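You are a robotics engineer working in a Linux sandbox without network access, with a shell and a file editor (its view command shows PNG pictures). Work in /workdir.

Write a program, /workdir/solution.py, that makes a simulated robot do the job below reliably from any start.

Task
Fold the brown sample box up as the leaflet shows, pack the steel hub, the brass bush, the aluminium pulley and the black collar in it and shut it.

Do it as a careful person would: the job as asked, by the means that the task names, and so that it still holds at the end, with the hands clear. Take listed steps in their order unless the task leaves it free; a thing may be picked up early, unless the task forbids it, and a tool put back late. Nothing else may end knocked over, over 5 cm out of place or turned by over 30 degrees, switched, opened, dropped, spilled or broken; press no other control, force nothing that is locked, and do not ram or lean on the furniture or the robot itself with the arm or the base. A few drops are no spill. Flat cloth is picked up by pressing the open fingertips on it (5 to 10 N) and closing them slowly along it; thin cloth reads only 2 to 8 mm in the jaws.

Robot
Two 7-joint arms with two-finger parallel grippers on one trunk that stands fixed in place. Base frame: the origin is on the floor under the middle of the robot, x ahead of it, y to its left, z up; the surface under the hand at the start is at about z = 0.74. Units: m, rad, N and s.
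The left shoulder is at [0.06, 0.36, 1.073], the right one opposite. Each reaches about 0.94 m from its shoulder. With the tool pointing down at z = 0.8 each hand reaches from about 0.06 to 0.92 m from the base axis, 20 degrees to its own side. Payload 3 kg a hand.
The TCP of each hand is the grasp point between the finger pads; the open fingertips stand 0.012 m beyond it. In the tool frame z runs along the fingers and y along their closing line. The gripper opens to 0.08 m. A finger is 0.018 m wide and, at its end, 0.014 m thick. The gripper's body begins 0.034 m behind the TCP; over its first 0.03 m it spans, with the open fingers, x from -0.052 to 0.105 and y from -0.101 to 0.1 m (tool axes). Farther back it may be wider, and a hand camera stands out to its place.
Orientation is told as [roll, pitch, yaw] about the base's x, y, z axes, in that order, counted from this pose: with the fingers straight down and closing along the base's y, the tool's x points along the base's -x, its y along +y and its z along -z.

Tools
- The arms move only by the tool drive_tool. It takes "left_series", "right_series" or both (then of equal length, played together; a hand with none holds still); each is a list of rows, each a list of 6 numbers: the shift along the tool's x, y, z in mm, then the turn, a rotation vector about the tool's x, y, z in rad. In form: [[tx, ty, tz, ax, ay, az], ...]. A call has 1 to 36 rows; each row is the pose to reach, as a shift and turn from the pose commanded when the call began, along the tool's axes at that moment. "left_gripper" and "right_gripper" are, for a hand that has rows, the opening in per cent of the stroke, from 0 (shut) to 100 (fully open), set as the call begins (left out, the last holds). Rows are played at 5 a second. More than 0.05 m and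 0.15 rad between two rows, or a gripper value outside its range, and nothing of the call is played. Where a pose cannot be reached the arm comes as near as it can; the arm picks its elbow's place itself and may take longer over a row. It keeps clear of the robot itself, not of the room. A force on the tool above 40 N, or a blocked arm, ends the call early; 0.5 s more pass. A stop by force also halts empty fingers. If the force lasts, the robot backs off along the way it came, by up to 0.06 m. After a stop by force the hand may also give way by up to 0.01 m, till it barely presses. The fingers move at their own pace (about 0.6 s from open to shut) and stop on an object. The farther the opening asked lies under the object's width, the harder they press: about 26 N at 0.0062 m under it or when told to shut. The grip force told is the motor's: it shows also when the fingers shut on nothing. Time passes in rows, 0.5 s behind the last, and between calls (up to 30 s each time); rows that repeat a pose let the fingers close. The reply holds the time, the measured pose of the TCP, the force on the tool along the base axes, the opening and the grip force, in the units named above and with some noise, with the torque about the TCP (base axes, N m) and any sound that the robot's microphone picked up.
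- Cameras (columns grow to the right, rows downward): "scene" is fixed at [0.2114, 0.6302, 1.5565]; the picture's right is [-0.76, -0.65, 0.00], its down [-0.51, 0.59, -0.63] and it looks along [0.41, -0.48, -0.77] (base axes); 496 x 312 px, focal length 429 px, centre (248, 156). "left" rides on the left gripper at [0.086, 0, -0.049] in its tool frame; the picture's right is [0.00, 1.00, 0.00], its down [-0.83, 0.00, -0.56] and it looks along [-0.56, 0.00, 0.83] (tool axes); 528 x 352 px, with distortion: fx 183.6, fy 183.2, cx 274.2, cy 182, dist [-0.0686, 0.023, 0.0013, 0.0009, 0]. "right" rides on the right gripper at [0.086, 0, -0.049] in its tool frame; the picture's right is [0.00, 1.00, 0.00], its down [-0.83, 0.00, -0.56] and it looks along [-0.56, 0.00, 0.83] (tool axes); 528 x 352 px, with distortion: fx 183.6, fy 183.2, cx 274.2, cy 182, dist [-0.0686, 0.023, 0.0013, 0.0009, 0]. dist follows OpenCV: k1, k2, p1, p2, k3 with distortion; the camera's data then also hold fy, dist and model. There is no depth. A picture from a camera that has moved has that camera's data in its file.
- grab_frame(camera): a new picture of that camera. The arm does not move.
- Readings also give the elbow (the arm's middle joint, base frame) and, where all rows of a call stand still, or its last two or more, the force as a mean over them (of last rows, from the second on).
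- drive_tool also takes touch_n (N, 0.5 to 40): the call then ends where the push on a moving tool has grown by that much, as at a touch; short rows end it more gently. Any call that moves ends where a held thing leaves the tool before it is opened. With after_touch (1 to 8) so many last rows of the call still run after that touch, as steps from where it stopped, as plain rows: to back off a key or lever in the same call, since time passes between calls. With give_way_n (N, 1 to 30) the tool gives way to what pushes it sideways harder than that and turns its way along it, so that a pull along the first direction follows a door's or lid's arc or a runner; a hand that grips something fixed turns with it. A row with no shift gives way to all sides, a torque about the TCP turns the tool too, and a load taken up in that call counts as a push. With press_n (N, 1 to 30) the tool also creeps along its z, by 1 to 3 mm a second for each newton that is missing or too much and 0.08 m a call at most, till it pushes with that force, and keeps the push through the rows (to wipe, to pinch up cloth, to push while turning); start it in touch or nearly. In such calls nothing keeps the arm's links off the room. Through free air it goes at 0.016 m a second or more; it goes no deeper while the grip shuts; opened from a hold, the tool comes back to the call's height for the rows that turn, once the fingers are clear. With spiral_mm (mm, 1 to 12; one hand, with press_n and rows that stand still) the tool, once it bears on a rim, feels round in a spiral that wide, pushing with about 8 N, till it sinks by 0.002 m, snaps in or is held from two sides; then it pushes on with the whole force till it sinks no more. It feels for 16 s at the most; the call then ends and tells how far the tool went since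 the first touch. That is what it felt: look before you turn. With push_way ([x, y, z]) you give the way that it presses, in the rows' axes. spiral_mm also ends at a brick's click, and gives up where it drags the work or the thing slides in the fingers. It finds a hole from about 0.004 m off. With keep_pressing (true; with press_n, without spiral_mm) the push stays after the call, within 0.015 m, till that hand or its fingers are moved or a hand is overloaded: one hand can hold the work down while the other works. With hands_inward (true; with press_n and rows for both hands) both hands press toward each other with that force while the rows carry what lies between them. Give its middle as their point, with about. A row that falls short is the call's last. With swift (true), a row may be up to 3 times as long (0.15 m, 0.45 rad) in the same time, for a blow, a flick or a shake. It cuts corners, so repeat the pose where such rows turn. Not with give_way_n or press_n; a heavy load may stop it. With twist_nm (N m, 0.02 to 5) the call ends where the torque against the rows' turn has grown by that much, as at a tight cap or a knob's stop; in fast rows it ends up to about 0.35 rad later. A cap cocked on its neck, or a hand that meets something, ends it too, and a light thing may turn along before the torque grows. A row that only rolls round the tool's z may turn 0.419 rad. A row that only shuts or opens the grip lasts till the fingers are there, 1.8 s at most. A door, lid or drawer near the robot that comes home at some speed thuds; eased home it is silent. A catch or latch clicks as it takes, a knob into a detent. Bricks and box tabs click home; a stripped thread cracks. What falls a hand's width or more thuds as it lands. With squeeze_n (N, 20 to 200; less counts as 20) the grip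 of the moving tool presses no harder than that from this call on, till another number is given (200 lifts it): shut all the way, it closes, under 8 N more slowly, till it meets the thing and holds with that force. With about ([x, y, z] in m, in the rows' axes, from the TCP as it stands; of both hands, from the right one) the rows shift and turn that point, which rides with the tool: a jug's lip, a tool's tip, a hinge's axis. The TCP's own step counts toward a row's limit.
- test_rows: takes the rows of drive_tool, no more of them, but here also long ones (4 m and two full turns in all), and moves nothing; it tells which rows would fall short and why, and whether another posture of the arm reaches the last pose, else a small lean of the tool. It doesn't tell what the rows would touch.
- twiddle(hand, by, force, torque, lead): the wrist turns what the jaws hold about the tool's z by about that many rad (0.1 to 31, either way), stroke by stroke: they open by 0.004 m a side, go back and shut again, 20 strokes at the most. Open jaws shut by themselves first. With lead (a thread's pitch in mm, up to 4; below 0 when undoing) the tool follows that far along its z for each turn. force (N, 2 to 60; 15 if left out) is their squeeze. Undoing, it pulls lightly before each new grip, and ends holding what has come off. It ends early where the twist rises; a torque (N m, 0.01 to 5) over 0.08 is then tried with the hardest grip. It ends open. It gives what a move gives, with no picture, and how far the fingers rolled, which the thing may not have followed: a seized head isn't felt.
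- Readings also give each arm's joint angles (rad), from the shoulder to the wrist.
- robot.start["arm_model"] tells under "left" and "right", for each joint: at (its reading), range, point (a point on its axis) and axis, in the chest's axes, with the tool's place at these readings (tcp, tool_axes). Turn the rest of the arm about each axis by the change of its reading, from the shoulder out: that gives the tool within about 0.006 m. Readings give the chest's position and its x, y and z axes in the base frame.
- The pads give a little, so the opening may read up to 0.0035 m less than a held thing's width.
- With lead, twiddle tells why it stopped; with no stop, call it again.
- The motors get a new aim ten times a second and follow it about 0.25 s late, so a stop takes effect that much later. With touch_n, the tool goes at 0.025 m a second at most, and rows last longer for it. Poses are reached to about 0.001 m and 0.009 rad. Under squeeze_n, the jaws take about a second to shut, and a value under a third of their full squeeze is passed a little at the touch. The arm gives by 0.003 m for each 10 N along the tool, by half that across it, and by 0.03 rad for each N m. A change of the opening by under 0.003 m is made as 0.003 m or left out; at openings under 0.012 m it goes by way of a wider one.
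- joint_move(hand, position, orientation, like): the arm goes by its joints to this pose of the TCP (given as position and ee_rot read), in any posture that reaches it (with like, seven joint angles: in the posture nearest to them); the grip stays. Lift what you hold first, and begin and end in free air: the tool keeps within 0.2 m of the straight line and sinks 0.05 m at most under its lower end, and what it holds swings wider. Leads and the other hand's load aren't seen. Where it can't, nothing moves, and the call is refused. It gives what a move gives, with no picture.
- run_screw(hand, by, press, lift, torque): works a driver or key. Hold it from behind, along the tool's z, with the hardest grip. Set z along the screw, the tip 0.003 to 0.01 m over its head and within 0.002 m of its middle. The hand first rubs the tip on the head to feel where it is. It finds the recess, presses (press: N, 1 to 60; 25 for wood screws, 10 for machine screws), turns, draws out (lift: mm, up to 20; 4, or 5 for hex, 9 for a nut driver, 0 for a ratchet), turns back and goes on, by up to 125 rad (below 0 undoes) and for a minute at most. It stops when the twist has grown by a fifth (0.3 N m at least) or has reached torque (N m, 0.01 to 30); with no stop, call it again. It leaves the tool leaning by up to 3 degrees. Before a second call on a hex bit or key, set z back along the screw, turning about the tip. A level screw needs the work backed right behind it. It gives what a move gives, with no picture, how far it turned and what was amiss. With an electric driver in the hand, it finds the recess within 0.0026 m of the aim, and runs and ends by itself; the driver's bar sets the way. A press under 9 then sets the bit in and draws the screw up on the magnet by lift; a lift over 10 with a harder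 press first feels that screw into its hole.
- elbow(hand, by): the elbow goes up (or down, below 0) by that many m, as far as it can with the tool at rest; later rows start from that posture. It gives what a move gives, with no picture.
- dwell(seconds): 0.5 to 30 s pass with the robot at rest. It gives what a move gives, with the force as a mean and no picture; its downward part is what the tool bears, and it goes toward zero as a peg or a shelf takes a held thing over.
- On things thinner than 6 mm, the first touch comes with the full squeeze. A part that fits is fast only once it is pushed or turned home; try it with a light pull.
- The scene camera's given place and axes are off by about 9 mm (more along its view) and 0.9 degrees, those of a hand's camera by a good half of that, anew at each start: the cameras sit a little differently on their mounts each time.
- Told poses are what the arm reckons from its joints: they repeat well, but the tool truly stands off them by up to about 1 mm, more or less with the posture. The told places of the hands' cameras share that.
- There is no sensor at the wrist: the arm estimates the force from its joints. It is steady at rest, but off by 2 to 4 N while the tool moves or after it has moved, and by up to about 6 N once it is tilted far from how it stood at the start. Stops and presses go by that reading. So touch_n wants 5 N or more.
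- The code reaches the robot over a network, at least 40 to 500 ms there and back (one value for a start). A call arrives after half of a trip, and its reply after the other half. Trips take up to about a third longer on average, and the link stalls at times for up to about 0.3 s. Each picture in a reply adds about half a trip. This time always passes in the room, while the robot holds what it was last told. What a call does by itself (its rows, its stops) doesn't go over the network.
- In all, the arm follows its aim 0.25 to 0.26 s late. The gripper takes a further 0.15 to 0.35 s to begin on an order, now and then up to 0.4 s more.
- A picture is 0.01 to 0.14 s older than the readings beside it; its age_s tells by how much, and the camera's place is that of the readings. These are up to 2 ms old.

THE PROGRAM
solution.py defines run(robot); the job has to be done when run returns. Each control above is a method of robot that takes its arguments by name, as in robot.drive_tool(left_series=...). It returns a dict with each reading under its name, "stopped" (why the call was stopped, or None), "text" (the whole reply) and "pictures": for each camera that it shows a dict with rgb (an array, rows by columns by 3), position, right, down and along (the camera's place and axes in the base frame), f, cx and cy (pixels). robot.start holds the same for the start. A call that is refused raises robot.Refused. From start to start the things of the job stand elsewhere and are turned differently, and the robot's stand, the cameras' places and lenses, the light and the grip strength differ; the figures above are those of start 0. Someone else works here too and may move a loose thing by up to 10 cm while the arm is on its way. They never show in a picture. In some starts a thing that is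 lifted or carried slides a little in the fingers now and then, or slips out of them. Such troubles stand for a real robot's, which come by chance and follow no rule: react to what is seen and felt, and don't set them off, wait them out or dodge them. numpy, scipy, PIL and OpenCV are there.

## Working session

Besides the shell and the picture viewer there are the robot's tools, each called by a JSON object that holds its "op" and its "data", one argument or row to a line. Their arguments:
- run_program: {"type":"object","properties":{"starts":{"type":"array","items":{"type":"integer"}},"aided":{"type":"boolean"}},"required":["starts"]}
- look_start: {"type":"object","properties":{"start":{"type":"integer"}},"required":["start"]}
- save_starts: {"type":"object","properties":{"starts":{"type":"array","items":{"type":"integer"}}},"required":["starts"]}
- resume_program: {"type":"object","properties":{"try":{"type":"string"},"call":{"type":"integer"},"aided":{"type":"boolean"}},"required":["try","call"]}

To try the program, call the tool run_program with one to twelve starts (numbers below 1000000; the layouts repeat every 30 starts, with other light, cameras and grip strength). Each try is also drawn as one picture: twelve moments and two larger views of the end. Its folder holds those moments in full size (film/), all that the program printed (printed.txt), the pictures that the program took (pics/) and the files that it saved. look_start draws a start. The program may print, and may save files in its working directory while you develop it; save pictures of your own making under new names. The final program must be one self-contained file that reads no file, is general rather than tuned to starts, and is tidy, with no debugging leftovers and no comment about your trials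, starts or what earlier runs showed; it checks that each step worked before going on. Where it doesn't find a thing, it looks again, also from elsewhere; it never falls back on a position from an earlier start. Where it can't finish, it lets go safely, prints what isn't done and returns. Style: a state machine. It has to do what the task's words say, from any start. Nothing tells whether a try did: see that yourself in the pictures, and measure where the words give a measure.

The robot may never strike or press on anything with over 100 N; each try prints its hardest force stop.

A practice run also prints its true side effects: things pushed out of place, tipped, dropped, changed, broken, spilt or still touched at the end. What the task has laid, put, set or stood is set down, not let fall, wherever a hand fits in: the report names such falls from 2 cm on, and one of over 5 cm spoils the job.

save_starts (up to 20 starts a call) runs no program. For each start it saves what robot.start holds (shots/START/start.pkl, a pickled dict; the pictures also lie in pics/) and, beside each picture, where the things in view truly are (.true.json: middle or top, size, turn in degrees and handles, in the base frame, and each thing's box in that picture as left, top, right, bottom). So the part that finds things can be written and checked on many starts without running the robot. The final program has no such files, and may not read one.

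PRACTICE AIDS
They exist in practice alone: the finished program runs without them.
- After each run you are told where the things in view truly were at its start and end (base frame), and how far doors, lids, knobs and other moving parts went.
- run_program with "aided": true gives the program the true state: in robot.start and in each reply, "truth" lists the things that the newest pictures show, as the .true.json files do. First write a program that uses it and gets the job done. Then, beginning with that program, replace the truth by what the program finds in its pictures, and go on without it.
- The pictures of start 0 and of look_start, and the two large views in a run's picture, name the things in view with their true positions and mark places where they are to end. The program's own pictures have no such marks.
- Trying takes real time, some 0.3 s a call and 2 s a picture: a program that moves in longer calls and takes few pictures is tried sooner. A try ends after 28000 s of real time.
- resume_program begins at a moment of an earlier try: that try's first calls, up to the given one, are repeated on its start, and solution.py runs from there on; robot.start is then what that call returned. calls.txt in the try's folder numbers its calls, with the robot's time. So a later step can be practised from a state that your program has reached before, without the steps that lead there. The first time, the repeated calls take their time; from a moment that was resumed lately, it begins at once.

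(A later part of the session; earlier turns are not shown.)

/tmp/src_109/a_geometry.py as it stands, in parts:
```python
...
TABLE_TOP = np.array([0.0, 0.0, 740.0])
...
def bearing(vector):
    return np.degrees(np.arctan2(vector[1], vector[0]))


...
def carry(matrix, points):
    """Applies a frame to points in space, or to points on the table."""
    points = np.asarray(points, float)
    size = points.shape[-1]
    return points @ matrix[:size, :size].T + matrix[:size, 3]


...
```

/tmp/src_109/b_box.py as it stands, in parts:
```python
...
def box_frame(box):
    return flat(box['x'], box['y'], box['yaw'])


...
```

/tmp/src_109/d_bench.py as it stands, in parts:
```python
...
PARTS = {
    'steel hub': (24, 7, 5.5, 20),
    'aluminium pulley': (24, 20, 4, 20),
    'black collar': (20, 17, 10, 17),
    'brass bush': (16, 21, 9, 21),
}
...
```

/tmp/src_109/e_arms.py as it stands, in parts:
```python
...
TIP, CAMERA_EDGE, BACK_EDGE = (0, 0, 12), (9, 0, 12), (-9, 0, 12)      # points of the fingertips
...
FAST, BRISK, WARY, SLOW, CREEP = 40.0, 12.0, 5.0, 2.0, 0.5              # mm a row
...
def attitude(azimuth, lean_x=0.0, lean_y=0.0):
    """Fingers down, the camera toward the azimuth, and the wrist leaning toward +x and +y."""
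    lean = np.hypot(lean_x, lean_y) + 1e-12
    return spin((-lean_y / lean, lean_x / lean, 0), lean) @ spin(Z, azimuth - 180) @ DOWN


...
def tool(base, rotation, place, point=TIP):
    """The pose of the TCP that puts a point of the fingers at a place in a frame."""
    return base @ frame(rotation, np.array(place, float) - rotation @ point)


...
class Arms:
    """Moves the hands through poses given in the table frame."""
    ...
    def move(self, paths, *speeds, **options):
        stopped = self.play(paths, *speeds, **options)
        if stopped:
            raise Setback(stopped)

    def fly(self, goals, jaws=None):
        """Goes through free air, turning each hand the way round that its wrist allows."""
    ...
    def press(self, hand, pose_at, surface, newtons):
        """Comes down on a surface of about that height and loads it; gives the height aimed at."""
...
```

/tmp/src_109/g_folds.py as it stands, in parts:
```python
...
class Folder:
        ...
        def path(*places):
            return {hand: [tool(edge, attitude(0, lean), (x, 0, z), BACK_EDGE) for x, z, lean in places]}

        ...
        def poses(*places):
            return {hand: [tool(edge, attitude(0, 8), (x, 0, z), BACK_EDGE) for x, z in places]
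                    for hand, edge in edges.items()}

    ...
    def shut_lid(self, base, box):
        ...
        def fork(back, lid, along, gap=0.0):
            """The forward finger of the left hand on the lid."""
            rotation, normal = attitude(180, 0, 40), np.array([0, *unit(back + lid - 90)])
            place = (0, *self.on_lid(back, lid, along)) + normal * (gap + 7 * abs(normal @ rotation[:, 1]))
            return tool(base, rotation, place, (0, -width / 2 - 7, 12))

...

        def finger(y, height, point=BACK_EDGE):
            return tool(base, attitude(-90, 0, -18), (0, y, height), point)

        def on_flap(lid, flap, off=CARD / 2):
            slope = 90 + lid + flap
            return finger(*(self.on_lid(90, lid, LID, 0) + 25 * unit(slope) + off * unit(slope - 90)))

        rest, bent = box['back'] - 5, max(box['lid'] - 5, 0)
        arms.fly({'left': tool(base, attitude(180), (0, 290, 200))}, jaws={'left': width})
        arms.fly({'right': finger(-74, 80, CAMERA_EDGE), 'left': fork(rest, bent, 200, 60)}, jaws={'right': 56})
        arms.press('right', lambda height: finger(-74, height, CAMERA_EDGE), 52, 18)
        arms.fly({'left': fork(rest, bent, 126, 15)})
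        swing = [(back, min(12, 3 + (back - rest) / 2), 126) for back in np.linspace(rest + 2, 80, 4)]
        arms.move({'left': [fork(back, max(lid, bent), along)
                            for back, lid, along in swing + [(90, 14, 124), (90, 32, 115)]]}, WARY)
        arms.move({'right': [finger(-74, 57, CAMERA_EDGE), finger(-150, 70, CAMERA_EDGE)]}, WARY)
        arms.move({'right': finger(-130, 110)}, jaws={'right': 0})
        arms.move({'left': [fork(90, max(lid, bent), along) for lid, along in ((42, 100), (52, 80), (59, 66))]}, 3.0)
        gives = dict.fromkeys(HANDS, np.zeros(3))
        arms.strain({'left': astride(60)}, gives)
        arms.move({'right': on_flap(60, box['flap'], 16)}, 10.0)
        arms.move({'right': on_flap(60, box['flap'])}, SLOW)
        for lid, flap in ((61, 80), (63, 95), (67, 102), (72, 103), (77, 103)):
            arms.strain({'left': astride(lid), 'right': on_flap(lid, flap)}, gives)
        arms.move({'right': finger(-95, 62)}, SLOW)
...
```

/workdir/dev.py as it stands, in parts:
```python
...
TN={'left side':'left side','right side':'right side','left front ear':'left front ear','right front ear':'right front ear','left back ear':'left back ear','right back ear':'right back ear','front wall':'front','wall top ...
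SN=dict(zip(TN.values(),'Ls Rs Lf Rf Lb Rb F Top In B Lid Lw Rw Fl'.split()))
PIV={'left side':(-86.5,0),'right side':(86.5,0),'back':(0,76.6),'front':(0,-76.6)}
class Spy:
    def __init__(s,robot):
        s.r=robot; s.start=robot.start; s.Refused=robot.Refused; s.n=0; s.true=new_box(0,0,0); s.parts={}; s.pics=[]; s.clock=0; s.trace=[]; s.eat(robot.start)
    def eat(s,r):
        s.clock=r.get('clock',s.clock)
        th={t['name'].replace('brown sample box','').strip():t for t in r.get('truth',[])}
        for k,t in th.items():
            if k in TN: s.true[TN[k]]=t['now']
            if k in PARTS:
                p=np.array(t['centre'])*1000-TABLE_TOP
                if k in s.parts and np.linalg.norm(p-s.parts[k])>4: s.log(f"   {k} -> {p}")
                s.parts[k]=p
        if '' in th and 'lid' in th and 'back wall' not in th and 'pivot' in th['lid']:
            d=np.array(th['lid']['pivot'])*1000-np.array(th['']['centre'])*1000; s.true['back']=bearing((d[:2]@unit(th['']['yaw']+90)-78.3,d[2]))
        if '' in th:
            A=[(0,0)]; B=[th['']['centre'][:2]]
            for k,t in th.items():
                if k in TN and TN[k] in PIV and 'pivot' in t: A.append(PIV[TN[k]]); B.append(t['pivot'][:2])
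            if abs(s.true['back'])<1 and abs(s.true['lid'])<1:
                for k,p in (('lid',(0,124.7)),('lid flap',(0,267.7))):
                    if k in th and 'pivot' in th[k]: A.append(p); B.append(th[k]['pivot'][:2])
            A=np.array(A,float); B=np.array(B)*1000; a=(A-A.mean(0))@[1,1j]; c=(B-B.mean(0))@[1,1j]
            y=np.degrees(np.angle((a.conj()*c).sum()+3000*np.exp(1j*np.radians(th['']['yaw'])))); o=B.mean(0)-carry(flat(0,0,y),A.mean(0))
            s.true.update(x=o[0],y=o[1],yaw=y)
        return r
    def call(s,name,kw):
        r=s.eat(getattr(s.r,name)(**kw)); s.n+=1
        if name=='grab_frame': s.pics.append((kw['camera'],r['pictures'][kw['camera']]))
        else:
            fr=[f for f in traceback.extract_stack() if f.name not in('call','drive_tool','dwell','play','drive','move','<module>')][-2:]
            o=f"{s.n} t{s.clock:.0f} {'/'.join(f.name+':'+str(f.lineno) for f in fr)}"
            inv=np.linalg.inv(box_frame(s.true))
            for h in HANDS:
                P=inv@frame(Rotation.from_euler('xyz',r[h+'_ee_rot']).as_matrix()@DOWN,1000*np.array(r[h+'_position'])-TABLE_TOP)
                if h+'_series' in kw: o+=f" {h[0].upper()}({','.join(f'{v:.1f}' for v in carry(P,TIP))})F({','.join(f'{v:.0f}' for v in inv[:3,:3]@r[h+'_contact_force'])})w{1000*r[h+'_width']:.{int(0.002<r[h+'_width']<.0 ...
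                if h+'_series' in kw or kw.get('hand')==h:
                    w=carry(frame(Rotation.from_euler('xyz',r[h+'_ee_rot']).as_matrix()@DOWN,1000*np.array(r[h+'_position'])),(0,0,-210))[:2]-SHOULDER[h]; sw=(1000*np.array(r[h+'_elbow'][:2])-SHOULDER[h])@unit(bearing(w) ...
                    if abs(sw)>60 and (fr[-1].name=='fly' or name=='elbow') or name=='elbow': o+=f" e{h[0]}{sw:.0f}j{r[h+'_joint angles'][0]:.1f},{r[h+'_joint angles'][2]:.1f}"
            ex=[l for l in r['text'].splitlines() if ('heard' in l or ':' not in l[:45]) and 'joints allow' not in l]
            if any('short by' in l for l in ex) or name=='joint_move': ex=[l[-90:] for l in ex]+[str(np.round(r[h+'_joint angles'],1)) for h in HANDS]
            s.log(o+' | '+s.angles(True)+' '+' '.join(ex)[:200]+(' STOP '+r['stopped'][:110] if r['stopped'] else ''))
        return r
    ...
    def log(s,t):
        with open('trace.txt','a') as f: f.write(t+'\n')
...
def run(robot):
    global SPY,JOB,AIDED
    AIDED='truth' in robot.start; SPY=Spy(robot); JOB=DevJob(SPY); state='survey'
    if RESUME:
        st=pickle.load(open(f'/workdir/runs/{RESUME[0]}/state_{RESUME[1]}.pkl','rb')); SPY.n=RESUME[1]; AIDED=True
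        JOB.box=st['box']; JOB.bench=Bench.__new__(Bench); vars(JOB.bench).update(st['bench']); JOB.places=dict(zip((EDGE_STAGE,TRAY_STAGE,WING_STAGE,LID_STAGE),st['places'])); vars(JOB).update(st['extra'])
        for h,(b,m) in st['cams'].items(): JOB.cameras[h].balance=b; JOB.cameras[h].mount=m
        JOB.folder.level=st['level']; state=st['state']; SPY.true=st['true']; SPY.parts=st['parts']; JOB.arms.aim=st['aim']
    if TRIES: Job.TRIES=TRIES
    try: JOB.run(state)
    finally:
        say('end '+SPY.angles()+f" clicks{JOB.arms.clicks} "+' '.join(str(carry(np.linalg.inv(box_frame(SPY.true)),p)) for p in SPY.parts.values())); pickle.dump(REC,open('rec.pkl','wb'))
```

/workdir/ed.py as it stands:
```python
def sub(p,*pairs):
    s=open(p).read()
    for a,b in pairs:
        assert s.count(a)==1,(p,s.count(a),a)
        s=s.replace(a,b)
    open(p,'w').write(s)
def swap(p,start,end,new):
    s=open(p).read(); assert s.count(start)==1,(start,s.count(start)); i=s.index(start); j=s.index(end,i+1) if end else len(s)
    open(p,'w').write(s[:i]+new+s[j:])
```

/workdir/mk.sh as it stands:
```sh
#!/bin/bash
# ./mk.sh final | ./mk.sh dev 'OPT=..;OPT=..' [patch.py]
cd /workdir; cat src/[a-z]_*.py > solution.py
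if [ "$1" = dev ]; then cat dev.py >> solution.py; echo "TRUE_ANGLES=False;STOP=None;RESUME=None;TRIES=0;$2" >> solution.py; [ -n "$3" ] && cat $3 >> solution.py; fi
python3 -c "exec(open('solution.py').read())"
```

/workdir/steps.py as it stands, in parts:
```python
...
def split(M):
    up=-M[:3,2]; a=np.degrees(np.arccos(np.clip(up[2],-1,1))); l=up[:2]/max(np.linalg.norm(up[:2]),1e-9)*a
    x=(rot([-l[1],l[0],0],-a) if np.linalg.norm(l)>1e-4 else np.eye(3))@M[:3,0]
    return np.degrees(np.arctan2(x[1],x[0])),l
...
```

View /tmp/ear.png

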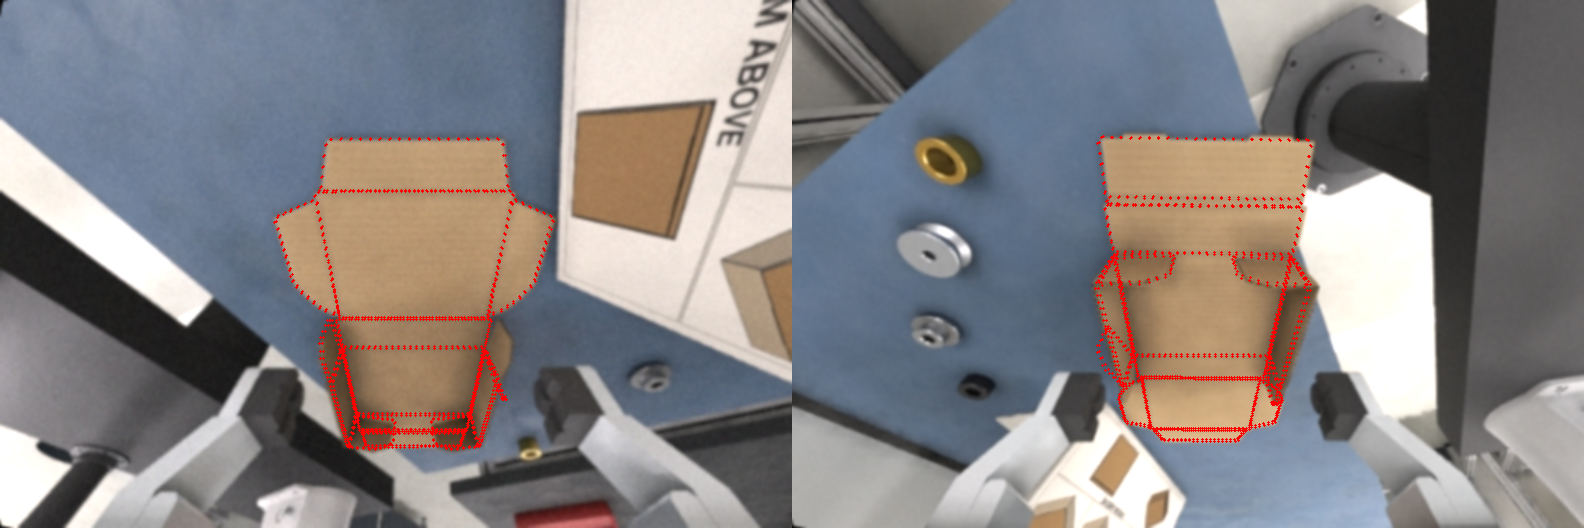

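```bash
cd /workdir
python3 - <<'EOF'
import sys; sys.path.insert(0,'/workdir')
from ed import *
sub('/workdir/dev.py',
("            if k in PARTS:\n","""            if k=='leaflet':
                p=np.array(t['centre'])*1000
                if np.linalg.norm(p-getattr(s,'leaf',p))>1.5: s.log(f"!! leaflet moved {p-s.leaf}"); s.leaf=p
                if not hasattr(s,'leaf'): s.leaf=p
            if k in PARTS:
"""),
("                if h+'_series' in kw: o+=","                if h+'_series' in kw or BOTH or r['stopped']: o+="),
("class Spy:","BOTH=False\nclass Spy:"))
EOF
./mk.sh dev 'TRIES=1;RESUME=("110_start33",568);BOTH=True'
```

```text
(no output)
```

{"op": "resume_program", "data": {
  "try": "110_start33",
  "call": 568,
  "aided": true
}}

```text
start 33: the program ran to its end; ended at 1663 s after 58 calls; force stops 0; side effects: none; picture: runs/111_start33/film.png
truly, at the start (base frame, m): brown sample box middle [0.502, 0.18, 0.741], turned 19.0 degrees; steel hub middle [0.44, -0.061, 0.75], turned -78.0 degrees; brown sample box inside top [0.502, 0.182, 0.743], turned 19.0 degrees; brass bush middle [0.635, -0.007, 0.75], turned 103.0 degrees; aluminium pulley middle [0.655, -0.217, 0.75], turned 153.0 degrees; black collar middle [0.4, -0.27, 0.748], turned 99.0 degrees; brown sample box back wall middle [0.469, 0.275, 0.741], turned to -0.0 degrees (shut 90.0, open 0.0); brown sample box right side middle [0.607, 0.217, 0.741], turned to 0.0 degrees (shut 90.0, open 0.0); brown sample box right back ear middle [0.574, 0.311, 0.741], turned to 0.0 degrees (shut 90.0, open 0.0); brown sample box left side middle [0.398, 0.144, 0.741], turned to 0.0 degrees (shut 90.0, open 0.0); brown sample box left back ear middle [0.365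, 0.239, 0.741], turned to 0.0 degrees (shut 90.0, open 0.0); brown sample box front wall middle [0.536, 0.085, 0.741], turned to -0.0 degrees (shut 90.0, open 0.0); brown sample box lid middle [0.438, 0.366, 0.741], turned to 0.0 degrees (shut 90.0, open 0.0); brown sample box wall top middle [0.545, 0.059, 0.741], turned to -0.0 degrees (shut 90.0, open 0.0); brown sample box right front ear middle [0.64, 0.12, 0.741], turned to -0.0 degrees (shut 90.0, open 0.0); brown sample box right lid wing middle [0.532, 0.401, 0.741], turned to 0.0 degrees (shut 90.0, open 0.0)
truly, at the end (base frame, m): brown sample box right lid wing middle [0.51, -0.16, 0.771], turned to 95.0 degrees (shut 90.0, open 0.0); brown sample box left lid wing middle [0.366, -0.087, 0.771], turned to 91.4 degrees (shut 90.0, open 0.0); brown sample box right side middle [0.514, -0.166, 0.766], turned to 89.3 degrees (shut 90.0, open 0.0); brown sample box left side middle [0.359, -0.088, 0.766], turned to 89.3 degrees (shut 90.0, open 0.0); brown sample box lid middle [0.44, -0.121, 0.789], turned to 93.0 degrees (shut 90.0, open 0.0); brown sample box back wall middle [0.471, -0.058, 0.766], turned to 87.4 degrees (shut 90.0, open 0.0); brown sample box wall top middle [0.404, -0.193, 0.79], turned to 81.2 degrees (shut 90.0, open 0.0); brown sample box inner wall middle [0.405, -0.19, 0.767], turned to 97.8 degrees (shut 90.0, open 0.0); brown sample box front wall middle [0.402, -0.196, 0.766], turned to 89.5 degrees (shut 90.0, open 0.0); leaflet middle [0.858, 0.172, 0.873], turned -76.0 degrees
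truly, parts that move: brown sample box back wall turns from 90 (shut) to 0 (open) degrees: -0 at the start, -0.9 to 90.5 on the way, 87.4 at the end; brown sample box right side turns from 90 (shut) to 0 (open) degrees: 0 at the start, 0 to 143.4 on the way, 89.3 at the end; brown sample box right back ear turns from 90 (shut) to 0 (open) degrees: 0 at the start, -16.3 to 141.1 on the way, 89.4 at the end; brown sample box left side turns from 90 (shut) to 0 (open) degrees: 0 at the start, 0 to 143.7 on the way, 89.3 at the end; brown sample box left back ear turns from 90 (shut) to 0 (open) degrees: 0 at the start, -16.9 to 141.1 on the way, 89.4 at the end; brown sample box front wall turns from 90 (shut) to 0 (open) degrees: -0 at the start, -0 to 91.6 on the way, 89.5 at the end; brown sample box lid turns from 90 (shut) to 0 (open) degrees: 0 at the start, -0.3 to 93 on the way, 93 at the end; brown sample box wall top turns from 90 (shut) to 0 (open) degrees: -0 at the start, -0.2 to 81.2 on the way, 81.2 at the end
[568] == shut Ls89 Rs89 Lf90 Rf90 Lb85 Rb85 F90 Top79 In100 B42 Lw92 Rw95 Fl56
The box is folded, packed and shut.
[626] end Ls89 Rs89 Lf90 Rf90 Lb89 Rb89 F90 Top81 In98 B87 Lid93 Lw91 Rw95 Fl87 clicks0 [ 36.2 -28.7  13. ] [-38.7  28.7  13. ] [-
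```

```bash
cd /workdir; sed -n 1,42p runs/111_start33/trace.txt | sed -E 's/^([0-9]+) t[0-9]+ ([a-z_]+:[0-9]+\/)?/\1 /' | cut -c1-160; grep -h "shut_lid:127[124]/press\|shut_lid:1274" runs/110_start*/trace.txt | grep -o "Top[0-9]* In[0-9]*\|R([-0-9.,]*)F([-0-9,]*)" | awk '{printf "%s  ",$0}' | cut -c1-1500
```

```text
# [568] == shut Ls89 Rs89 Lf90 Rf90 Lb85 Rb85 F90 Top79 In100 B42 Lw92 Rw95 Fl56
569 rise:738 L(-198.3,331.2,450.2)F(2,-2,-0)w80 R(-2.3,20.0,177.9)F(-0,2,-1)w80 | Ls89 Rs89 Lf90 Rf90 Lb85 Rb85 F90 Top79 In100 B42 Lw92 Rw95 Fl56 
570 fly:693 L(-198.6,330.8,450.4)F(2,-3,-1)w80 R(138.2,39.4,190.2)F(-1,0,2)w80 |  
572 fly:693 L(-140.3,40.2,190.8)F(2,1,-0)w80 R(137.8,39.3,190.5)F(1,-0,-0)w80 | B44 
# [573] look err(-1.3,0.1,-0.1) fit0.63 B44-4 Lid-0+3
574 fly:693 L(0.5,290.3,200.8)F(1,0,0)w60 R(137.8,39.3,190.6)F(0,0,-0)w80 | B42 
575 fly:693 L(-0.4,346.6,67.0)F(2,2,-0)w60 R(-2.4,-65.3,82.3)F(1,1,2)w56 |  
576 press:743 L(-0.4,346.5,67.1)F(2,2,-0)w60 R(-3.0,-65.2,59.1)F(-1,1,2)w56 |  
577 press:745 L(-0.4,346.6,67.1)F(2,2,-0)w60 R(-2.6,-65.7,54.7)F(0,2,6)w56 |  
578 press:751 L(-0.6,346.5,67.2)F(2,2,-0)w60 R(-2.6,-65.7,54.5)F(-1,1,19)w56 |  
579 fly:693 L(-0.5,259.7,61.3)F(2,0,-1)w60 R(-2.6,-65.7,54.5)F(-1,1,20)w56 | B44 
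580 shut_lid:1274 L(-0.8,120.2,151.4)F(2,1,-0)w60 R(-2.6,-65.6,54.5)F(-1,1,19)w56 | B86 Lid5 
581 shut_lid:1274 L(-0.7,47.2,126.8)F(2,2,2)w60 R(-2.2,-65.1,54.5)F(-1,1,18)w56 | Top81 In98 B90 Lid31 
582 shut_lid:1276 L(-0.6,47.4,126.3)F(1,3,0)w60 R(-2.1,-141.2,72.6)F(1,3,1)w56 |  
583 shut_lid:1277 L(-0.6,47.2,126.3)F(1,2,1)w60 R(-2.9,-138.7,107.3)F(1,1,0)w0 | Lb90 Rb90 
584 shut_lid:1278 L(1.4,50.1,73.1)F(-4,-0,24)w57 R(-3.1,-138.5,107.5)F(1,1,0)w0 | Lid50 
585 strain:759 L(0.1,56.2,59.3)F(3,2,4)w60 R(-3.4,-137.1,107.3)F(0,1,-0)w0 | Lid57 
586 strain:759 L(-1.1,57.3,57.4)F(4,2,4)w60 R(-3.4,-137.1,107.3)F(0,1,0)w0 | Lid58 
587 shut_lid:1281 L(-1.2,57.3,57.0)F(2,2,4)w60 R(-2.4,-84.1,122.1)F(-0,1,0)w0 |  
588 shut_lid:1282 L(-0.8,57.2,56.9)F(2,2,3)w60 R(-2.4,-78.2,109.6)F(-1,1,2)w0 | Fl57 
589 strain:759 L(-0.8,56.5,56.6)F(2,3,2)w60 R(-2.5,-72.8,98.1)F(-0,0,3)w0 | B88 Lid64 Fl76 
590 strain:759 L(-1.4,56.5,56.5)F(1,5,1)w60 R(-1.2,-73.1,98.1)F(-2,-0,3)w0 |  
591 strain:759 L(-1.1,56.5,56.3)F(2,4,1)w60 R(-1.8,-68.7,89.3)F(0,-2,4)w0 | B86 Lid67 Fl91 
592 strain:759 L(-1.1,56.1,56.3)F(3,5,1)w61 R(-1.2,-68.9,88.3)F(-0,-1,4)w0 | Fl92 
593 strain:759 L(-1.6,53.8,55.6)F(1,6,3)w60 R(-1.8,-69.2,78.9)F(1,-1,2)w0 | B89 Lid68 Fl100 
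594 strain:759 L(-1.6,54.4,55.3)F(1,4,3)w60 R(-1.4,-68.0,78.7)F(0,-2,1)w0 | B88 Lid69 
595 strain:759 L(-1.2,54.4,52.4)F(1,3,2)w60 R(-2.2,-70.2,65.5)F(-0,-2,1)w0 | B86 Lid77 Fl98 
596 strain:759 L(-1.0,53.6,52.6)F(1,4,-0)w61 R(-1.1,-70.4,66.3)F(-1,-1,0)w0 | Lid76 
597 strain:759 L(-0.9,52.3,50.7)F(0,4,1)w61 R(-1.7,-70.4,54.0)F(-0,-3,1)w0 | B87 Lid80 Fl102 
598 strain:759 L(-1.0,52.7,50.7)F(2,3,1)w60 R(-1.4,-71.2,54.1)F(-0,-2,1)w0 | Fl99 
599 shut_lid:1285 L(-1.3,53.1,50.4)F(1,2,2)w60 R(-2.7,-101.5,59.6)F(-0,3,0)w0 | Lid81 Fl92 
600 shut_lid:1286 L(-1.3,53.1,50.4)F(0,2,2)w60 R(-2.8,-156.5,87.2)F(1,3,0)w0 | B86 
601 strain:759 L(-1.3,52.4,47.9)F(-1,-0,2)w60 R(-3.0,-156.2,87.1)F(0,3,0)w0 | Lid86 Fl91 
602 strain:759 L(-1.2,52.0,47.8)F(-1,1,2)w60 R(-3.0,-156.1,87.2)F(0,3,0)w0 |  
603 strain:759 L(-0.6,51.7,46.2)F(0,1,2)w60 R(-3.0,-155.9,87.1)F(0,3,0)w0 | B87 Lid90 
604 strain:759 L(-0.5,51.8,45.2)F(-0,1,3)w60 R(-3.0,-155.8,87.1)F(0,2,0)w0 | Lid91 
605 wait:619 L(-0.5,51.8,44.7)F(0,0,2)w60 R(-3.0,-155.9,87.1)F(0,3,1)w0 |  
606 shut_lid:1290 L(0.3,62.1,76.1)F(-0,0,-1)w60 R(-3.0,-155.7,87.1)F(0,3,1)w0 | Fl88 
607 rise:738 L(-0.4,61.6,109.2)F(0,0,1)w60 R(-3.3,-156.0,108.2)F(0,1,-0)w0 |  
608 rise:738 L(-0.3,62.2,179.9)F(1,1,0)w60 R(-3.4,-156.5,178.5)F(2,2,-0)w0 |  
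609 fly:693 L(-140.3,42.9,191.0)F(-1,1,-1)w80 R(-3.7,-156.4,178.3)F(2,2,-1)w0 | B90 
611 fly:693 L(-139.8,43.0,191.1)F(-0,1,0)w80 R(137.4,41.2,190.1)F(-1,1,-0)w80 | B87 
R(-2.1,-65.4,59.5)F(-1,1,1)  R(-2.2,-65.6,54.7)F(-0,2,5)  R(-2.2,-65.4,54.4)F(-1,1,18)  Top85 In94  R(-0.6,-64.7,59.5)F(-0,0,2)  R(-0.9,-64.9,54.4)F(0,1,6)  R(-0.9,-64.6,54.1)F(-1,0,19)  R(-1.7,-65.0,59.9)F(-1,-1,-0)  R(-1.8,-64.7,54.9)F(-1,-0,2)  R(-1.7,-64.5,54.5)F(-2,-1,19)  R(-0.1,-66.2,60.1)F(2,-0,1)  R(-0.4,-66.2,54.8)F(1,-1,4)  R(-0.3,-66.1,54.6)F(-0,-2,15)  R(-0.6,-66.1,54.6)F(-1,-2,18)  R(-0.8,-65.8,58.7)F(-1,-0,1)  R(-0.6,-65.4,54.6)F(-2,1,7)  R(-0.7,-65.1,54.4)F(-4,-0,16)  R(0.9,-65.5,59.8)F(0,0,1)  R(1.3,-65.8,54.9)F(1,1,3)  R(0.9,-65.8,54.6)F(-2,-0,14)  R(1.0,-65.3,54.5)F(-3,-0,19)  R(-0.5,-66.2,59.0)F(2,-0,1)  R(-1.0,-66.1,54.4)F(3,3,7)  R(-1.0,-66.1,54.0)F(2,1,18)  R(0.6,-65.5,60.2)F(2,0,1)  R(1.0,-65.0,54.9)F(2,0,4)  R(1.0,-65.0,54.6)F(-0,-1,16)  R(-0.8,-66.1,59.2)F(0,-1,-2)  R(-1.3,-66.0,54.6)F(-1,-1,3)  R(-1.2,-65.9,54.3)F(-1,-1,19)  R(-1.1,-66.6,59.3)F(3,1,-0)  R(-1.0,-66.8,54.1)F(3,0,3)  R(-1.2,-66.9,53.8)F(2,-1,16)  R(1.9,-66.7,59.6)F(-1,0,1)  R(2.1,-66.8,54.2)F(0,-2,3)  R(2.0,-66.8,53.9)F(-2,-2,14)  R(2.1,-66.7,53.9)F(-2,-3,16)  R(2.1,-66.6,53.8)F(-3,-3,18)  
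```

```bash
cd /workdir && cat > /tmp/e2.py <<'EOF'
from ed import *
sub('src/g_folds.py',
("""        def finger(y, height, point=BACK_EDGE):
            return tool(base, attitude(-90, 0, -18), (0, y, height), point)
""", """        def finger(y, height):
            return tool(base, attitude(-90, 0, -18), (0, y, height), BACK_EDGE)
"""),
("""        arms.fly({'right': finger(-74, 80, CAMERA_EDGE), 'left': fork(rest, bent, 200, 60)}, jaws={'right': 56})
        arms.press('right', lambda height: finger(-74, height, CAMERA_EDGE), 52, 18)
""", """        arms.fly({'right': finger(-95, 80), 'left': fork(rest, bent, 200, 60)}, jaws={'right': 70})
        # The right fingers stand against the front wall, so that the box cannot slide away from the left.
        arms.move({'right': [finger(-95, 42), finger(-84, 42)]}, WARY)
        arms.move({'right': finger(-78.5, 42)}, 1.0)
"""),
("""        arms.move({'right': [finger(-74, 57, CAMERA_EDGE), finger(-150, 70, CAMERA_EDGE)]}, WARY)
""", """        arms.move({'right': finger(-140, 70)}, WARY)
"""))
EOF
PYTHONPATH=. python3 /tmp/e2.py && cat > /tmp/p_pose.py <<'EOF'
_call=Spy.call
def call(s,name,kw):
    r=_call(s,name,kw)
    if name!='grab_frame' and 574<s.n<600:
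        th={t['name'].replace('brown sample box','').strip():t for t in r.get('truth',[])}
        e=np.linalg.inv(JOB.base)@box_frame(s.true)
        s.log(f"      box at {e[0,3]:.1f},{e[1,3]:.1f},{bearing(e[:,0]):.1f} "+' '.join(f"{k[:9]} z{1000*th[k]['centre'][2]-740:.1f}" for k in ('','back wall','left side') if k in th))
    return r
Spy.call=call
EOF
./mk.sh dev 'TRIES=1;RESUME=("110_start33",568);BOTH=True' /tmp/p_pose.py
```

```text
(no output)
```

{"op": "resume_program", "data": {
  "try": "110_start33",
  "call": 568,
  "aided": true
}}

```text
start 33: the program crashed; ended at 1622 s after 43 calls; force stops 0; side effects: none; picture: runs/112_start33/film.png
truly, at the start (base frame, m): brown sample box middle [0.502, 0.18, 0.741], turned 19.0 degrees; steel hub middle [0.44, -0.061, 0.75], turned -78.0 degrees; brown sample box inside top [0.502, 0.182, 0.743], turned 19.0 degrees; brass bush middle [0.635, -0.007, 0.75], turned 103.0 degrees; aluminium pulley middle [0.655, -0.217, 0.75], turned 153.0 degrees; black collar middle [0.4, -0.27, 0.748], turned 99.0 degrees; brown sample box back wall middle [0.469, 0.275, 0.741], turned to -0.0 degrees (shut 90.0, open 0.0); brown sample box right side middle [0.607, 0.217, 0.741], turned to 0.0 degrees (shut 90.0, open 0.0); brown sample box right back ear middle [0.574, 0.311, 0.741], turned to 0.0 degrees (shut 90.0, open 0.0); brown sample box left side middle [0.398, 0.144, 0.741], turned to 0.0 degrees (shut 90.0, open 0.0); brown sample box left back ear middle [0.365, 0.239, 0.741], turned to 0.0 degrees (shut 90.0, open 0.0); brown sample box front wall middle [0.536, 0.085, 0.741], turned to -0.0 degrees (shut 90.0, open 0.0); brown sample box lid middle [0.438, 0.366, 0.741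], turned to 0.0 degrees (shut 90.0, open 0.0); brown sample box wall top middle [0.545, 0.059, 0.741], turned to -0.0 degrees (shut 90.0, open 0.0); brown sample box right front ear middle [0.64, 0.12, 0.741], turned to -0.0 degrees (shut 90.0, open 0.0); brown sample box right lid wing middle [0.532, 0.401, 0.741], turned to 0.0 degrees (shut 90.0, open 0.0)
truly, at the end (base frame, m): brown sample box right lid wing middle [0.512, -0.162, 0.768], turned to 95.1 degrees (shut 90.0, open 0.0); brown sample box right side middle [0.515, -0.169, 0.766], turned to 89.7 degrees (shut 90.0, open 0.0); brown sample box left lid wing middle [0.367, -0.087, 0.768], turned to 87.8 degrees (shut 90.0, open 0.0); brown sample box left side middle [0.361, -0.09, 0.766], turned to 89.7 degrees (shut 90.0, open 0.0); brown sample box lid middle [0.441, -0.123, 0.786], turned to 95.1 degrees (shut 90.0, open 0.0); brown sample box back wall middle [0.473, -0.06, 0.766], turned to 87.6 degrees (shut 90.0, open 0.0); brown sample box wall top middle [0.404, -0.195, 0.79], turned to 78.8 degrees (shut 90.0, open 0.0); brown sample box inner wall middle [0.406, -0.191, 0.767], turned to 100.2 degrees (shut 90.0, open 0.0); brown sample box front wall middle [0.403, -0.198, 0.766], turned to 89.5 degrees (shut 90.0, open 0.0); leaflet middle [0.858, 0.172, 0.873], turned -76.0 degrees
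truly, parts that move: brown sample box back wall turns from 90 (shut) to 0 (open) degrees: -0 at the start, -0 to 90.5 on the way, 87.6 at the end; brown sample box right side turns from 90 (shut) to 0 (open) degrees: 0 at the start, 0 to 89.7 on the way, 89.7 at the end; brown sample box right back ear turns from 90 (shut) to 0 (open) degrees: 0 at the start, 0 to 90.3 on the way, 89.6 at the end; brown sample box left side turns from 90 (shut) to 0 (open) degrees: 0 at the start, 0 to 89.7 on the way, 89.7 at the end; brown sample box left back ear turns from 90 (shut) to 0 (open) degrees: 0 at the start, 0 to 90.3 on the way, 89.6 at the end; brown sample box front wall turns from 90 (shut) to 0 (open) degrees: -0 at the start, -0 to 89.5 on the way, 89.5 at the end; brown sample box lid turns from 90 (shut) to 0 (open) degrees: 0 at the start, -0.1 to 95.1 on the way, 95.1 at the end; brown sample box wall top turns from 90 (shut) to 0 (open) degrees: -0 at the start, -0 to 78.9 on the way, 78.8 at the end
[568] == shut Ls89 Rs89 Lf90 Rf90 Lb85 Rb85 F90 Top79 In100 B42 Lw92 Rw95 Fl56
[610] end Ls90 Rs90 Lf90 Rf90 Lb90 Rb90 F90 Top79 In100 B88 Lid95 Lw88 Rw95 Fl85 clicks0 [ 37.3 -28.9  13. ] [-38.6  40.1  13. ] [
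Traceback (most recent call last):
  File "solution.py", line 1888, in run
    try: JOB.run(state)
         ~~~~~~~^^^^^^^
  File "solution.py", line 1341, in run
    state = getattr(self, state)()
  File "solution.py", line 1872, in f
    return getattr(Job,name)(self)
           ~~~~~~~~~~~~~~~~~^^^^^^
  File "solution.py", line 1756, in shut
    if self.lid_swing({'back': 88, 'lid': 90, 'flap': 88}, {'back': 52, 'lid': 55, 'flap': 62}) < 165:
       ~~~~~~~~~~~~~~^^^^^^^^^^^^^^^^^^^^^^^^^^^^^^^^^^^^^^^^^^^^^^^^^^^^^^^^^^^^^^^^^^^^^^^^^^
  File "solution.py", line 1436, in lid_swing
    self.look('back', 'lid', shapes=shapes or ({},))
    ~~~~~~~~~^^^^^^^^^^^^^^^^^^^^^^^^^^^^^^^^^^^^^^^
  File "solution.py", line 1422, in look
    views = [self.views_from({hand: stands[hand]})[0] for hand in nearest_first]
             ~~~~~~~~~~~~~~~^^^^^^^^^^^^^^^^^^^^^^
  File "solution.py", line 1382, in views_from
    return [self.view(hand) for hand in poses]
            ~~~~~~~~~^^^^^^
  File "solution.py", line 1859, in view
    v=Job.view(self,hand); v.raw=SPY.pics.pop(); return v
  File "solution.py", line 1378, in view
    return View(self.cameras[hand], self.robot.grab_frame(camera=hand)['pictures'][hand])
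                                    ~~~~~~~~~~~~~~~~~~~~~^^^^^^^^^^^^^
  File "solution.py", line 1831, in grab_frame
    def grab_frame(s,**kw): return s.call('grab_frame',kw)
                                   ~~~~~~^^^^^^^^^^^^^^^^^
  File "solution.py", line 1894, in call
    r=_call(s,name,kw)
  File "solution.py", line 1806, in call
    r=s.eat(getattr(s.r,name)(**kw)); s.n+=1
  File "solution.py", line 1786, in eat
    if np.linalg.norm(p-getattr(s,'leaf',p))>1.5: s.log(f"!! leaflet moved {p-s.leaf}"); s.leaf=p
                      ~^~~~~~~~~~~~~~~~~~~~
TypeError: unsupported operand type(s) for -: 'float' and 'function'
```

```bash
cd /workdir; sed -n 5,44p runs/112_start33/trace.txt | sed -E 's/^([0-9]+) t[0-9]+ ([a-z_]+:[0-9]+\/)?/\1 /' | cut -c1-150
```

```text
# [573] look err(-1.3,0.2,-0.2) fit0.63 B42-2 Lid-0+3
574 fly:693 L(0.3,290.2,200.2)F(2,0,-0)w60 R(138.0,39.7,190.4)F(0,0,1)w80 |  
575 fly:693 L(0.5,346.1,67.9)F(2,2,0)w60 R(-3.2,-103.4,76.4)F(0,1,2)w70 |  
      box at 1.3,-0.2,0.2  z1.0 back wall z18.0 left side z26.0
576 shut_lid:1272 L(0.8,346.2,67.7)F(2,2,0)w60 R(-3.2,-92.5,38.7)F(0,2,1)w70 |  
      box at 1.3,-0.2,0.2  z1.0 back wall z18.0 left side z26.0
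577 shut_lid:1273 L(0.8,346.2,67.8)F(2,1,0)w60 R(-2.6,-87.0,38.7)F(1,1,1)w70 |  
      box at 1.3,-0.2,0.2  z1.0 back wall z18.0 left side z26.0
578 fly:693 L(-0.0,259.9,61.1)F(2,1,-1)w60 R(-2.6,-87.1,38.8)F(1,1,1)w70 | B44 
      box at 1.3,-0.0,0.1  z1.0 left side z26.0
579 shut_lid:1276 L(-0.2,120.9,150.9)F(2,2,-2)w60 R(-2.7,-86.9,38.8)F(1,1,1)w70 | B84 Lid5 
      box at 1.3,-0.2,0.2  z1.0 back wall z26.0 left side z26.0
   brass bush -> [422. -72.  13.]
   aluminium pulley -> [389. -93.  13.]
580 shut_lid:1276 L(-0.7,47.2,127.0)F(1,3,2)w60 R(-2.2,-87.0,38.8)F(1,2,1)w70 | Lb90 B90 Lid31 
      box at 1.4,-0.0,-0.2  z1.0 back wall z26.0 left side z26.0
581 shut_lid:1278 L(-0.9,47.3,126.9)F(0,3,1)w60 R(-2.9,-148.4,66.5)F(1,4,1)w70 | Rb90 
      box at 1.4,-0.1,-0.1  z1.0 back wall z26.0
582 shut_lid:1279 L(-0.9,47.3,126.8)F(0,3,1)w60 R(-2.8,-138.9,107.1)F(1,2,1)w0 |  
      box at 1.4,-0.1,-0.1  z1.0 back wall z26.0
583 shut_lid:1280 L(0.4,49.7,73.7)F(-2,2,27)w57 R(-3.1,-139.1,107.2)F(2,2,1)w0 | Lid50 
      box at 1.4,-0.1,-0.1  z1.0 back wall z26.0
584 strain:759 L(-0.8,56.6,59.3)F(2,0,2)w60 R(-2.2,-137.9,107.0)F(1,2,1)w0 | Lid57 
      box at 1.6,-1.1,-0.4  z1.0 back wall z26.0 left side z26.0
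585 strain:759 L(-1.6,56.3,57.4)F(2,1,2)w60 R(-2.2,-138.0,107.0)F(1,2,1)w0 | Lid59 
      box at 1.6,-1.1,-0.4  z1.0 back wall z26.0 left side z26.0
586 shut_lid:1283 L(-1.7,56.5,57.1)F(1,0,2)w60 R(-2.0,-84.7,122.6)F(-0,2,-0)w0 |  
      box at 1.6,-1.1,-0.4  z1.0 back wall z26.0
587 shut_lid:1284 L(-1.6,56.6,57.1)F(1,1,1)w60 R(-2.5,-78.1,109.7)F(-0,2,1)w0 | Fl57 
      box at 1.6,-1.1,-0.4  z1.0 back wall z26.0
588 strain:759 L(-2.6,56.5,56.6)F(1,2,-1)w60 R(-2.2,-73.2,97.7)F(1,-0,2)w0 | B88 Lid64 Fl76 
      box at 1.6,-1.1,-0.4  z1.0 back wall z26.0
589 strain:759 L(-2.5,56.0,56.7)F(1,3,-1)w60 R(-2.3,-73.3,97.9)F(-1,-0,2)w0 |  
      box at 1.9,-1.0,-0.1  z1.0 back wall z26.0
590 strain:759 L(-1.6,56.5,56.3)F(-0,3,-2)w60 R(-1.7,-68.9,89.3)F(-0,-1,4)w0 | B86 Lid67 Fl90 
      box at 2.3,-1.1,0.3  z1.0 back wall z26.0
591 strain:759 L(-1.6,56.3,56.3)F(1,3,-2)w60 R(-2.3,-68.8,89.3)F(0,-0,3)w0 |  
      box at 2.0,-1.3,0.0  z1.0 back wall z26.0
592 strain:759 L(-2.4,54.5,55.4)F(-0,4,2)w60 R(-1.8,-68.2,78.2)F(0,-1,3)w0 | B88 Lid69 Fl101 
      box at 2.3,-1.9,-0.1  z1.0 back wall z26.0
```

```bash
cd /workdir && python3 - <<'EOF'
import sys; sys.path.insert(0,'/workdir')
from ed import *
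sub('/workdir/dev.py',("""                if np.linalg.norm(p-getattr(s,'leaf',p))>1.5: s.log(f"!! leaflet moved {p-s.leaf}"); s.leaf=p
                if not hasattr(s,'leaf'): s.leaf=p
""","""                if s.leaf is None: s.leaf=p
                if np.linalg.norm(p-s.leaf)>1.5: s.log(f"!! leaflet moved {p-s.leaf}"); s.leaf=p
"""),("    last={}\n","    last={}; leaf=None\n"))
EOF
cat > /tmp/p_fine.py <<'EOF'
_drive=Arms.drive
class Done(Exception): pass
def drive(self,poses,options):
    if 579<=SPY.n<=579 and 'left' in poses and len(poses['left'])>5:
        for k in range(0,len(poses['left']),2):
            _drive(self,{'left':poses['left'][k:k+2]},options)
            r=self.reading; th={t['name'].replace('brown sample box','').strip():t for t in r['truth']}
            inv=np.linalg.inv(JOB.base)
            SPY.log('      '+' '.join(f"{SN[TN[k]]}{t['now']:.1f}" for k,t in th.items() if k in TN)+' '+' '.join(f"{k.split()[-1] if k else 'base'}{carry(inv,np.array(t['centre'])*1000-TABLE_TOP)}" for k,t in th.items() if k in ('','brass bush','aluminium pulley')))
        raise Done
    return _drive(self,poses,options)
Arms.drive=drive
_run=run
def run(robot):
    try: _run(robot)
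    except Done: pass
EOF
./mk.sh dev 'TRIES=1;RESUME=("110_start33",568);BOTH=True' /tmp/p_fine.py
```

```text
(no output)
```

{"op": "resume_program", "data": {
  "try": "110_start33",
  "call": 568,
  "aided": true
}}

```text
start 33: the program ran to its end; ended at 1550 s after 20 calls; force stops 0; side effects: sample box front is still touched; sample box lid is still touched; picture: runs/113_start33/film.png
truly, at the start (base frame, m): brown sample box middle [0.502, 0.18, 0.741], turned 19.0 degrees; steel hub middle [0.44, -0.061, 0.75], turned -78.0 degrees; brown sample box inside top [0.502, 0.182, 0.743], turned 19.0 degrees; brass bush middle [0.635, -0.007, 0.75], turned 103.0 degrees; aluminium pulley middle [0.655, -0.217, 0.75], turned 153.0 degrees; black collar middle [0.4, -0.27, 0.748], turned 99.0 degrees; brown sample box back wall middle [0.469, 0.275, 0.741], turned to -0.0 degrees (shut 90.0, open 0.0); brown sample box right side middle [0.607, 0.217, 0.741], turned to 0.0 degrees (shut 90.0, open 0.0); brown sample box right back ear middle [0.574, 0.311, 0.741], turned to 0.0 degrees (shut 90.0, open 0.0); brown sample box left side middle [0.398, 0.144, 0.741], turned to 0.0 degrees (shut 90.0, open 0.0); brown sample box left back ear middle [0.365, 0.239, 0.741], turned to 0.0 degrees (shut 90.0, open 0.0); brown sample box front wall middle [0.536, 0.085, 0.741], turned to -0.0 degrees (shut 90.0, open 0.0); brown sample box lid middle [0.438, 0.366, 0.741], turned to 0.0 degrees (shut 90.0, open 0.0); brown sample box wall top middle [0.545, 0.059, 0.741], turned to -0.0 degrees (shut 90.0, open 0.0); brown sample box right front ear middle [0.64, 0.12, 0.741], turned to -0.0 degrees (shut 90.0, open 0.0); brown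 sample box right lid wing middle [0.532, 0.401, 0.741], turned to 0.0 degrees (shut 90.0, open 0.0)
truly, at the end (base frame, m): brown sample box middle [0.438, -0.125, 0.741], turned -27.0 degrees; steel hub middle [0.458, -0.168, 0.753], turned -163.0 degrees; brown sample box inside top [0.439, -0.124, 0.743], turned -27.0 degrees; brass bush middle [0.416, -0.083, 0.753], turned 138.0 degrees; aluminium pulley middle [0.395, -0.13, 0.753], turned 173.0 degrees; black collar middle [0.482, -0.115, 0.751], turned 43.0 degrees; brown sample box wall top middle [0.405, -0.191, 0.79], turned to 78.9 degrees (shut 90.0, open 0.0); brown sample box front wall middle [0.403, -0.194, 0.766], turned to 89.5 degrees (shut 90.0, open 0.0); brown sample box lid middle [0.456, -0.09, 0.851], turned to 30.7 degrees (shut 90.0, open 0.0); brown sample box inner wall middle [0.406, -0.187, 0.767], turned to 100.1 degrees (shut 90.0, open 0.0); brown sample box lid flap middle [0.43, -0.141, 0.913], turned to 55.9 degrees (shut 90.0, open 0.0); brown sample box left lid wing middle [0.376, -0.069, 0.844], turned to 91.6 degrees (shut 90.0, open 0.0); brown sample box right lid wing middle [0.52, -0.142, 0.844], turned to 95.4 degrees (shut 90.0, open 0.0); brown sample box back wall middle [0.473, -0.057, 0.766], turned to 90.5 degrees (shut 90.0, open 0.0); brown sample box left back ear middle [0.418, -0.033, 0.766], turned to 90.0 degrees (shut 90.0, open 0.0); brown sample box left side middle [0.361, -0.086, 0.766], turned to 88.8 degrees (shut 90.0, open 0.0)
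truly, parts that move: brown sample box back wall turns from 90 (shut) to 0 (open) degrees: -0 at the start, -0 to 90.5 on the way, 90.5 at the end; brown sample box right side turns from 90 (shut) to 0 (open) degrees: 0 at the start, 0 to 88.7 on the way, 88.7 at the end; brown sample box right back ear turns from 90 (shut) to 0 (open) degrees: 0 at the start, 0 to 84.9 on the way, 84.9 at the end; brown sample box left side turns from 90 (shut) to 0 (open) degrees: 0 at the start, 0 to 88.8 on the way, 88.8 at the end; brown sample box left back ear turns from 90 (shut) to 0 (open) degrees: 0 at the start, 0 to 90 on the way, 90 at the end; brown sample box front wall turns from 90 (shut) to 0 (open) degrees: -0 at the start, -0 to 89.5 on the way, 89.5 at the end; brown sample box lid turns from 90 (shut) to 0 (open) degrees: 0 at the start, -0.1 to 30.7 on the way, 30.7 at the end; brown sample box wall top turns from 90 (shut) to 0 (open) degrees: -0 at the start, -0 to 78.9 on the way, 78.9 at the end
[568] == shut Ls89 Rs89 Lf90 Rf90 Lb85 Rb85 F90 Top79 In100 B42 Lw92 Rw95 Fl56
[588] end Ls89 Rs89 Lf90 Rf90 Lb90 Rb85 F90 Top79 In100 B90 Lid31 Lw92 Rw95 Fl56 clicks0 [ 37.3 -29.1  13. ] [-38.8  27.5  13. ] [
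```

```bash
cd /workdir && sed -n 11,60p runs/113_start33/trace.txt | sed -E 's/^([0-9]+) t[0-9]+ ([a-z_]+:[0-9]+\/)?/\1 /; s/ +/ /g' | cut -c1-230
```

```text
579 shut_lid:1276 L(-0.8,120.2,151.7)F(2,2,-1)w60 R(-2.0,-86.9,38.7)F(-0,1,1)w70 | B84 Lid5 
580 shut_lid:1276 L(-1.1,111.1,151.7)F(3,2,0)w60 R(-2.0,-86.9,38.7)F(-1,1,1)w70 | B86 
 Top78.9 F89.5 In100.0 Lid5.4 Fl55.9 Lw91.6 Rw95.4 Ls88.8 Rs88.7 B86.2 base[ 1.4 -0.1 1. ] bush[-37.7 28.2 13. ] pulley[-31.4 -28.1 13. ]
581 shut_lid:1276 L(-0.5,102.3,150.8)F(1,2,1)w60 R(-2.0,-86.9,38.7)F(-0,1,1)w70 | B89 Lid6 
 Top78.9 F89.5 In100.0 Lid6.0 Fl55.9 Rw95.4 Lw91.6 Ls88.8 Rs88.7 B88.8 base[ 1.4 -0.1 1. ] bush[-37.7 28.2 13. ] pulley[-31.4 -28.1 13. ]
 aluminium pulley -> [ 395. -130. 13.]
582 shut_lid:1276 L(-1.0,93.5,149.7)F(1,3,1)w60 R(-2.2,-86.7,38.7)F(-1,1,1)w70 | B90 Lid8 
 Top78.9 F89.5 In100.1 Lid7.5 Fl55.9 Lw91.6 Rw95.4 Ls88.8 Rs88.7 B90.5 base[ 1.4 -0.1 1. ] bush[-37.3 27.3 13. ] pulley[-34.6 -24.1 13. ]
583 shut_lid:1276 L(-0.8,85.3,149.0)F(2,3,0)w60 R(-2.2,-86.7,38.7)F(-0,1,1)w70 | Lid11 
 Top78.9 F89.5 In100.1 Lid11.2 Fl55.9 Lw91.6 Rw95.4 Ls88.8 Rs88.7 B90.5 base[ 1.4 -0.1 1. ] bush[-37.3 27.3 13. ] pulley[-34.6 -24.1 13. ]
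584 shut_lid:1276 L(-0.6,77.2,146.5)F(1,2,1)w60 R(-2.2,-86.7,38.7)F(-1,1,1)w70 | Lid15 
 Top78.9 F89.5 In100.1 Lid14.9 Fl55.9 Lw91.6 Rw95.4 Ls88.8 Rs88.7 B90.5 base[ 1.4 -0.1 1. ] bush[-37.3 27.3 13. ] pulley[-34.6 -24.1 13. ]
585 shut_lid:1276 L(-0.9,70.1,140.9)F(2,4,2)w60 R(-2.2,-86.7,38.7)F(-1,1,1)w70 | Lid19 
 Top78.9 F89.5 In100.1 Lid18.6 Fl55.9 Lw91.6 Rw95.4 B90.5 Ls88.8 Rs88.7 base[ 1.4 -0.1 1. ] bush[-37.3 27.3 13. ] pulley[-34.6 -24.1 13. ]
586 shut_lid:1276 L(-0.8,62.3,136.2)F(3,3,1)w60 R(-2.1,-86.6,38.7)F(-1,1,1)w70 | Lid23 
 Top78.9 F89.5 In100.1 Lid22.8 Fl55.9 Lw91.6 Rw95.4 B90.5 Ls88.8 Rs88.7 base[ 1.4 -0.1 1. ] bush[-37.3 27.3 13. ] pulley[-34.6 -24.1 13. ]
587 shut_lid:1276 L(-0.8,54.9,131.8)F(1,3,0)w60 R(-2.2,-86.7,38.7)F(-0,1,1)w70 | Lb90 Lid27 
 Top78.9 F89.5 In100.1 Lid26.6 Fl55.9 Lw91.6 Rw95.4 B90.5 Ls88.8 Lb90.0 base[ 1.4 -0.1 1. ] bush[-37.3 27.3 13. ] pulley[-34.6 -24.1 13. ]
588 shut_lid:1276 L(-0.5,47.5,126.6)F(3,2,0)w60 R(-2.2,-86.7,38.7)F(-0,1,1)w70 | Lid31 
 Top78.9 F89.5 Lid30.7 In100.1 Fl55.9 Lw91.6 Rw95.4 B90.5 Lb90.0 Ls88.8 base[ 1.4 -0.1 1. ] bush[-37.3 27.3 13. ] pulley[-34.6 -24.1 13. ]
# [588] end Ls89 Rs89 Lf90 Rf90 Lb90 Rb85 F90 Top79 In100 B90 Lid31 Lw92 Rw95 Fl56 clicks0 [ 37.3 -29.1 13. ] [-38.8 27.5 13. ] [-36. -23.9 13. ] [34.6 29. 11. ]
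```

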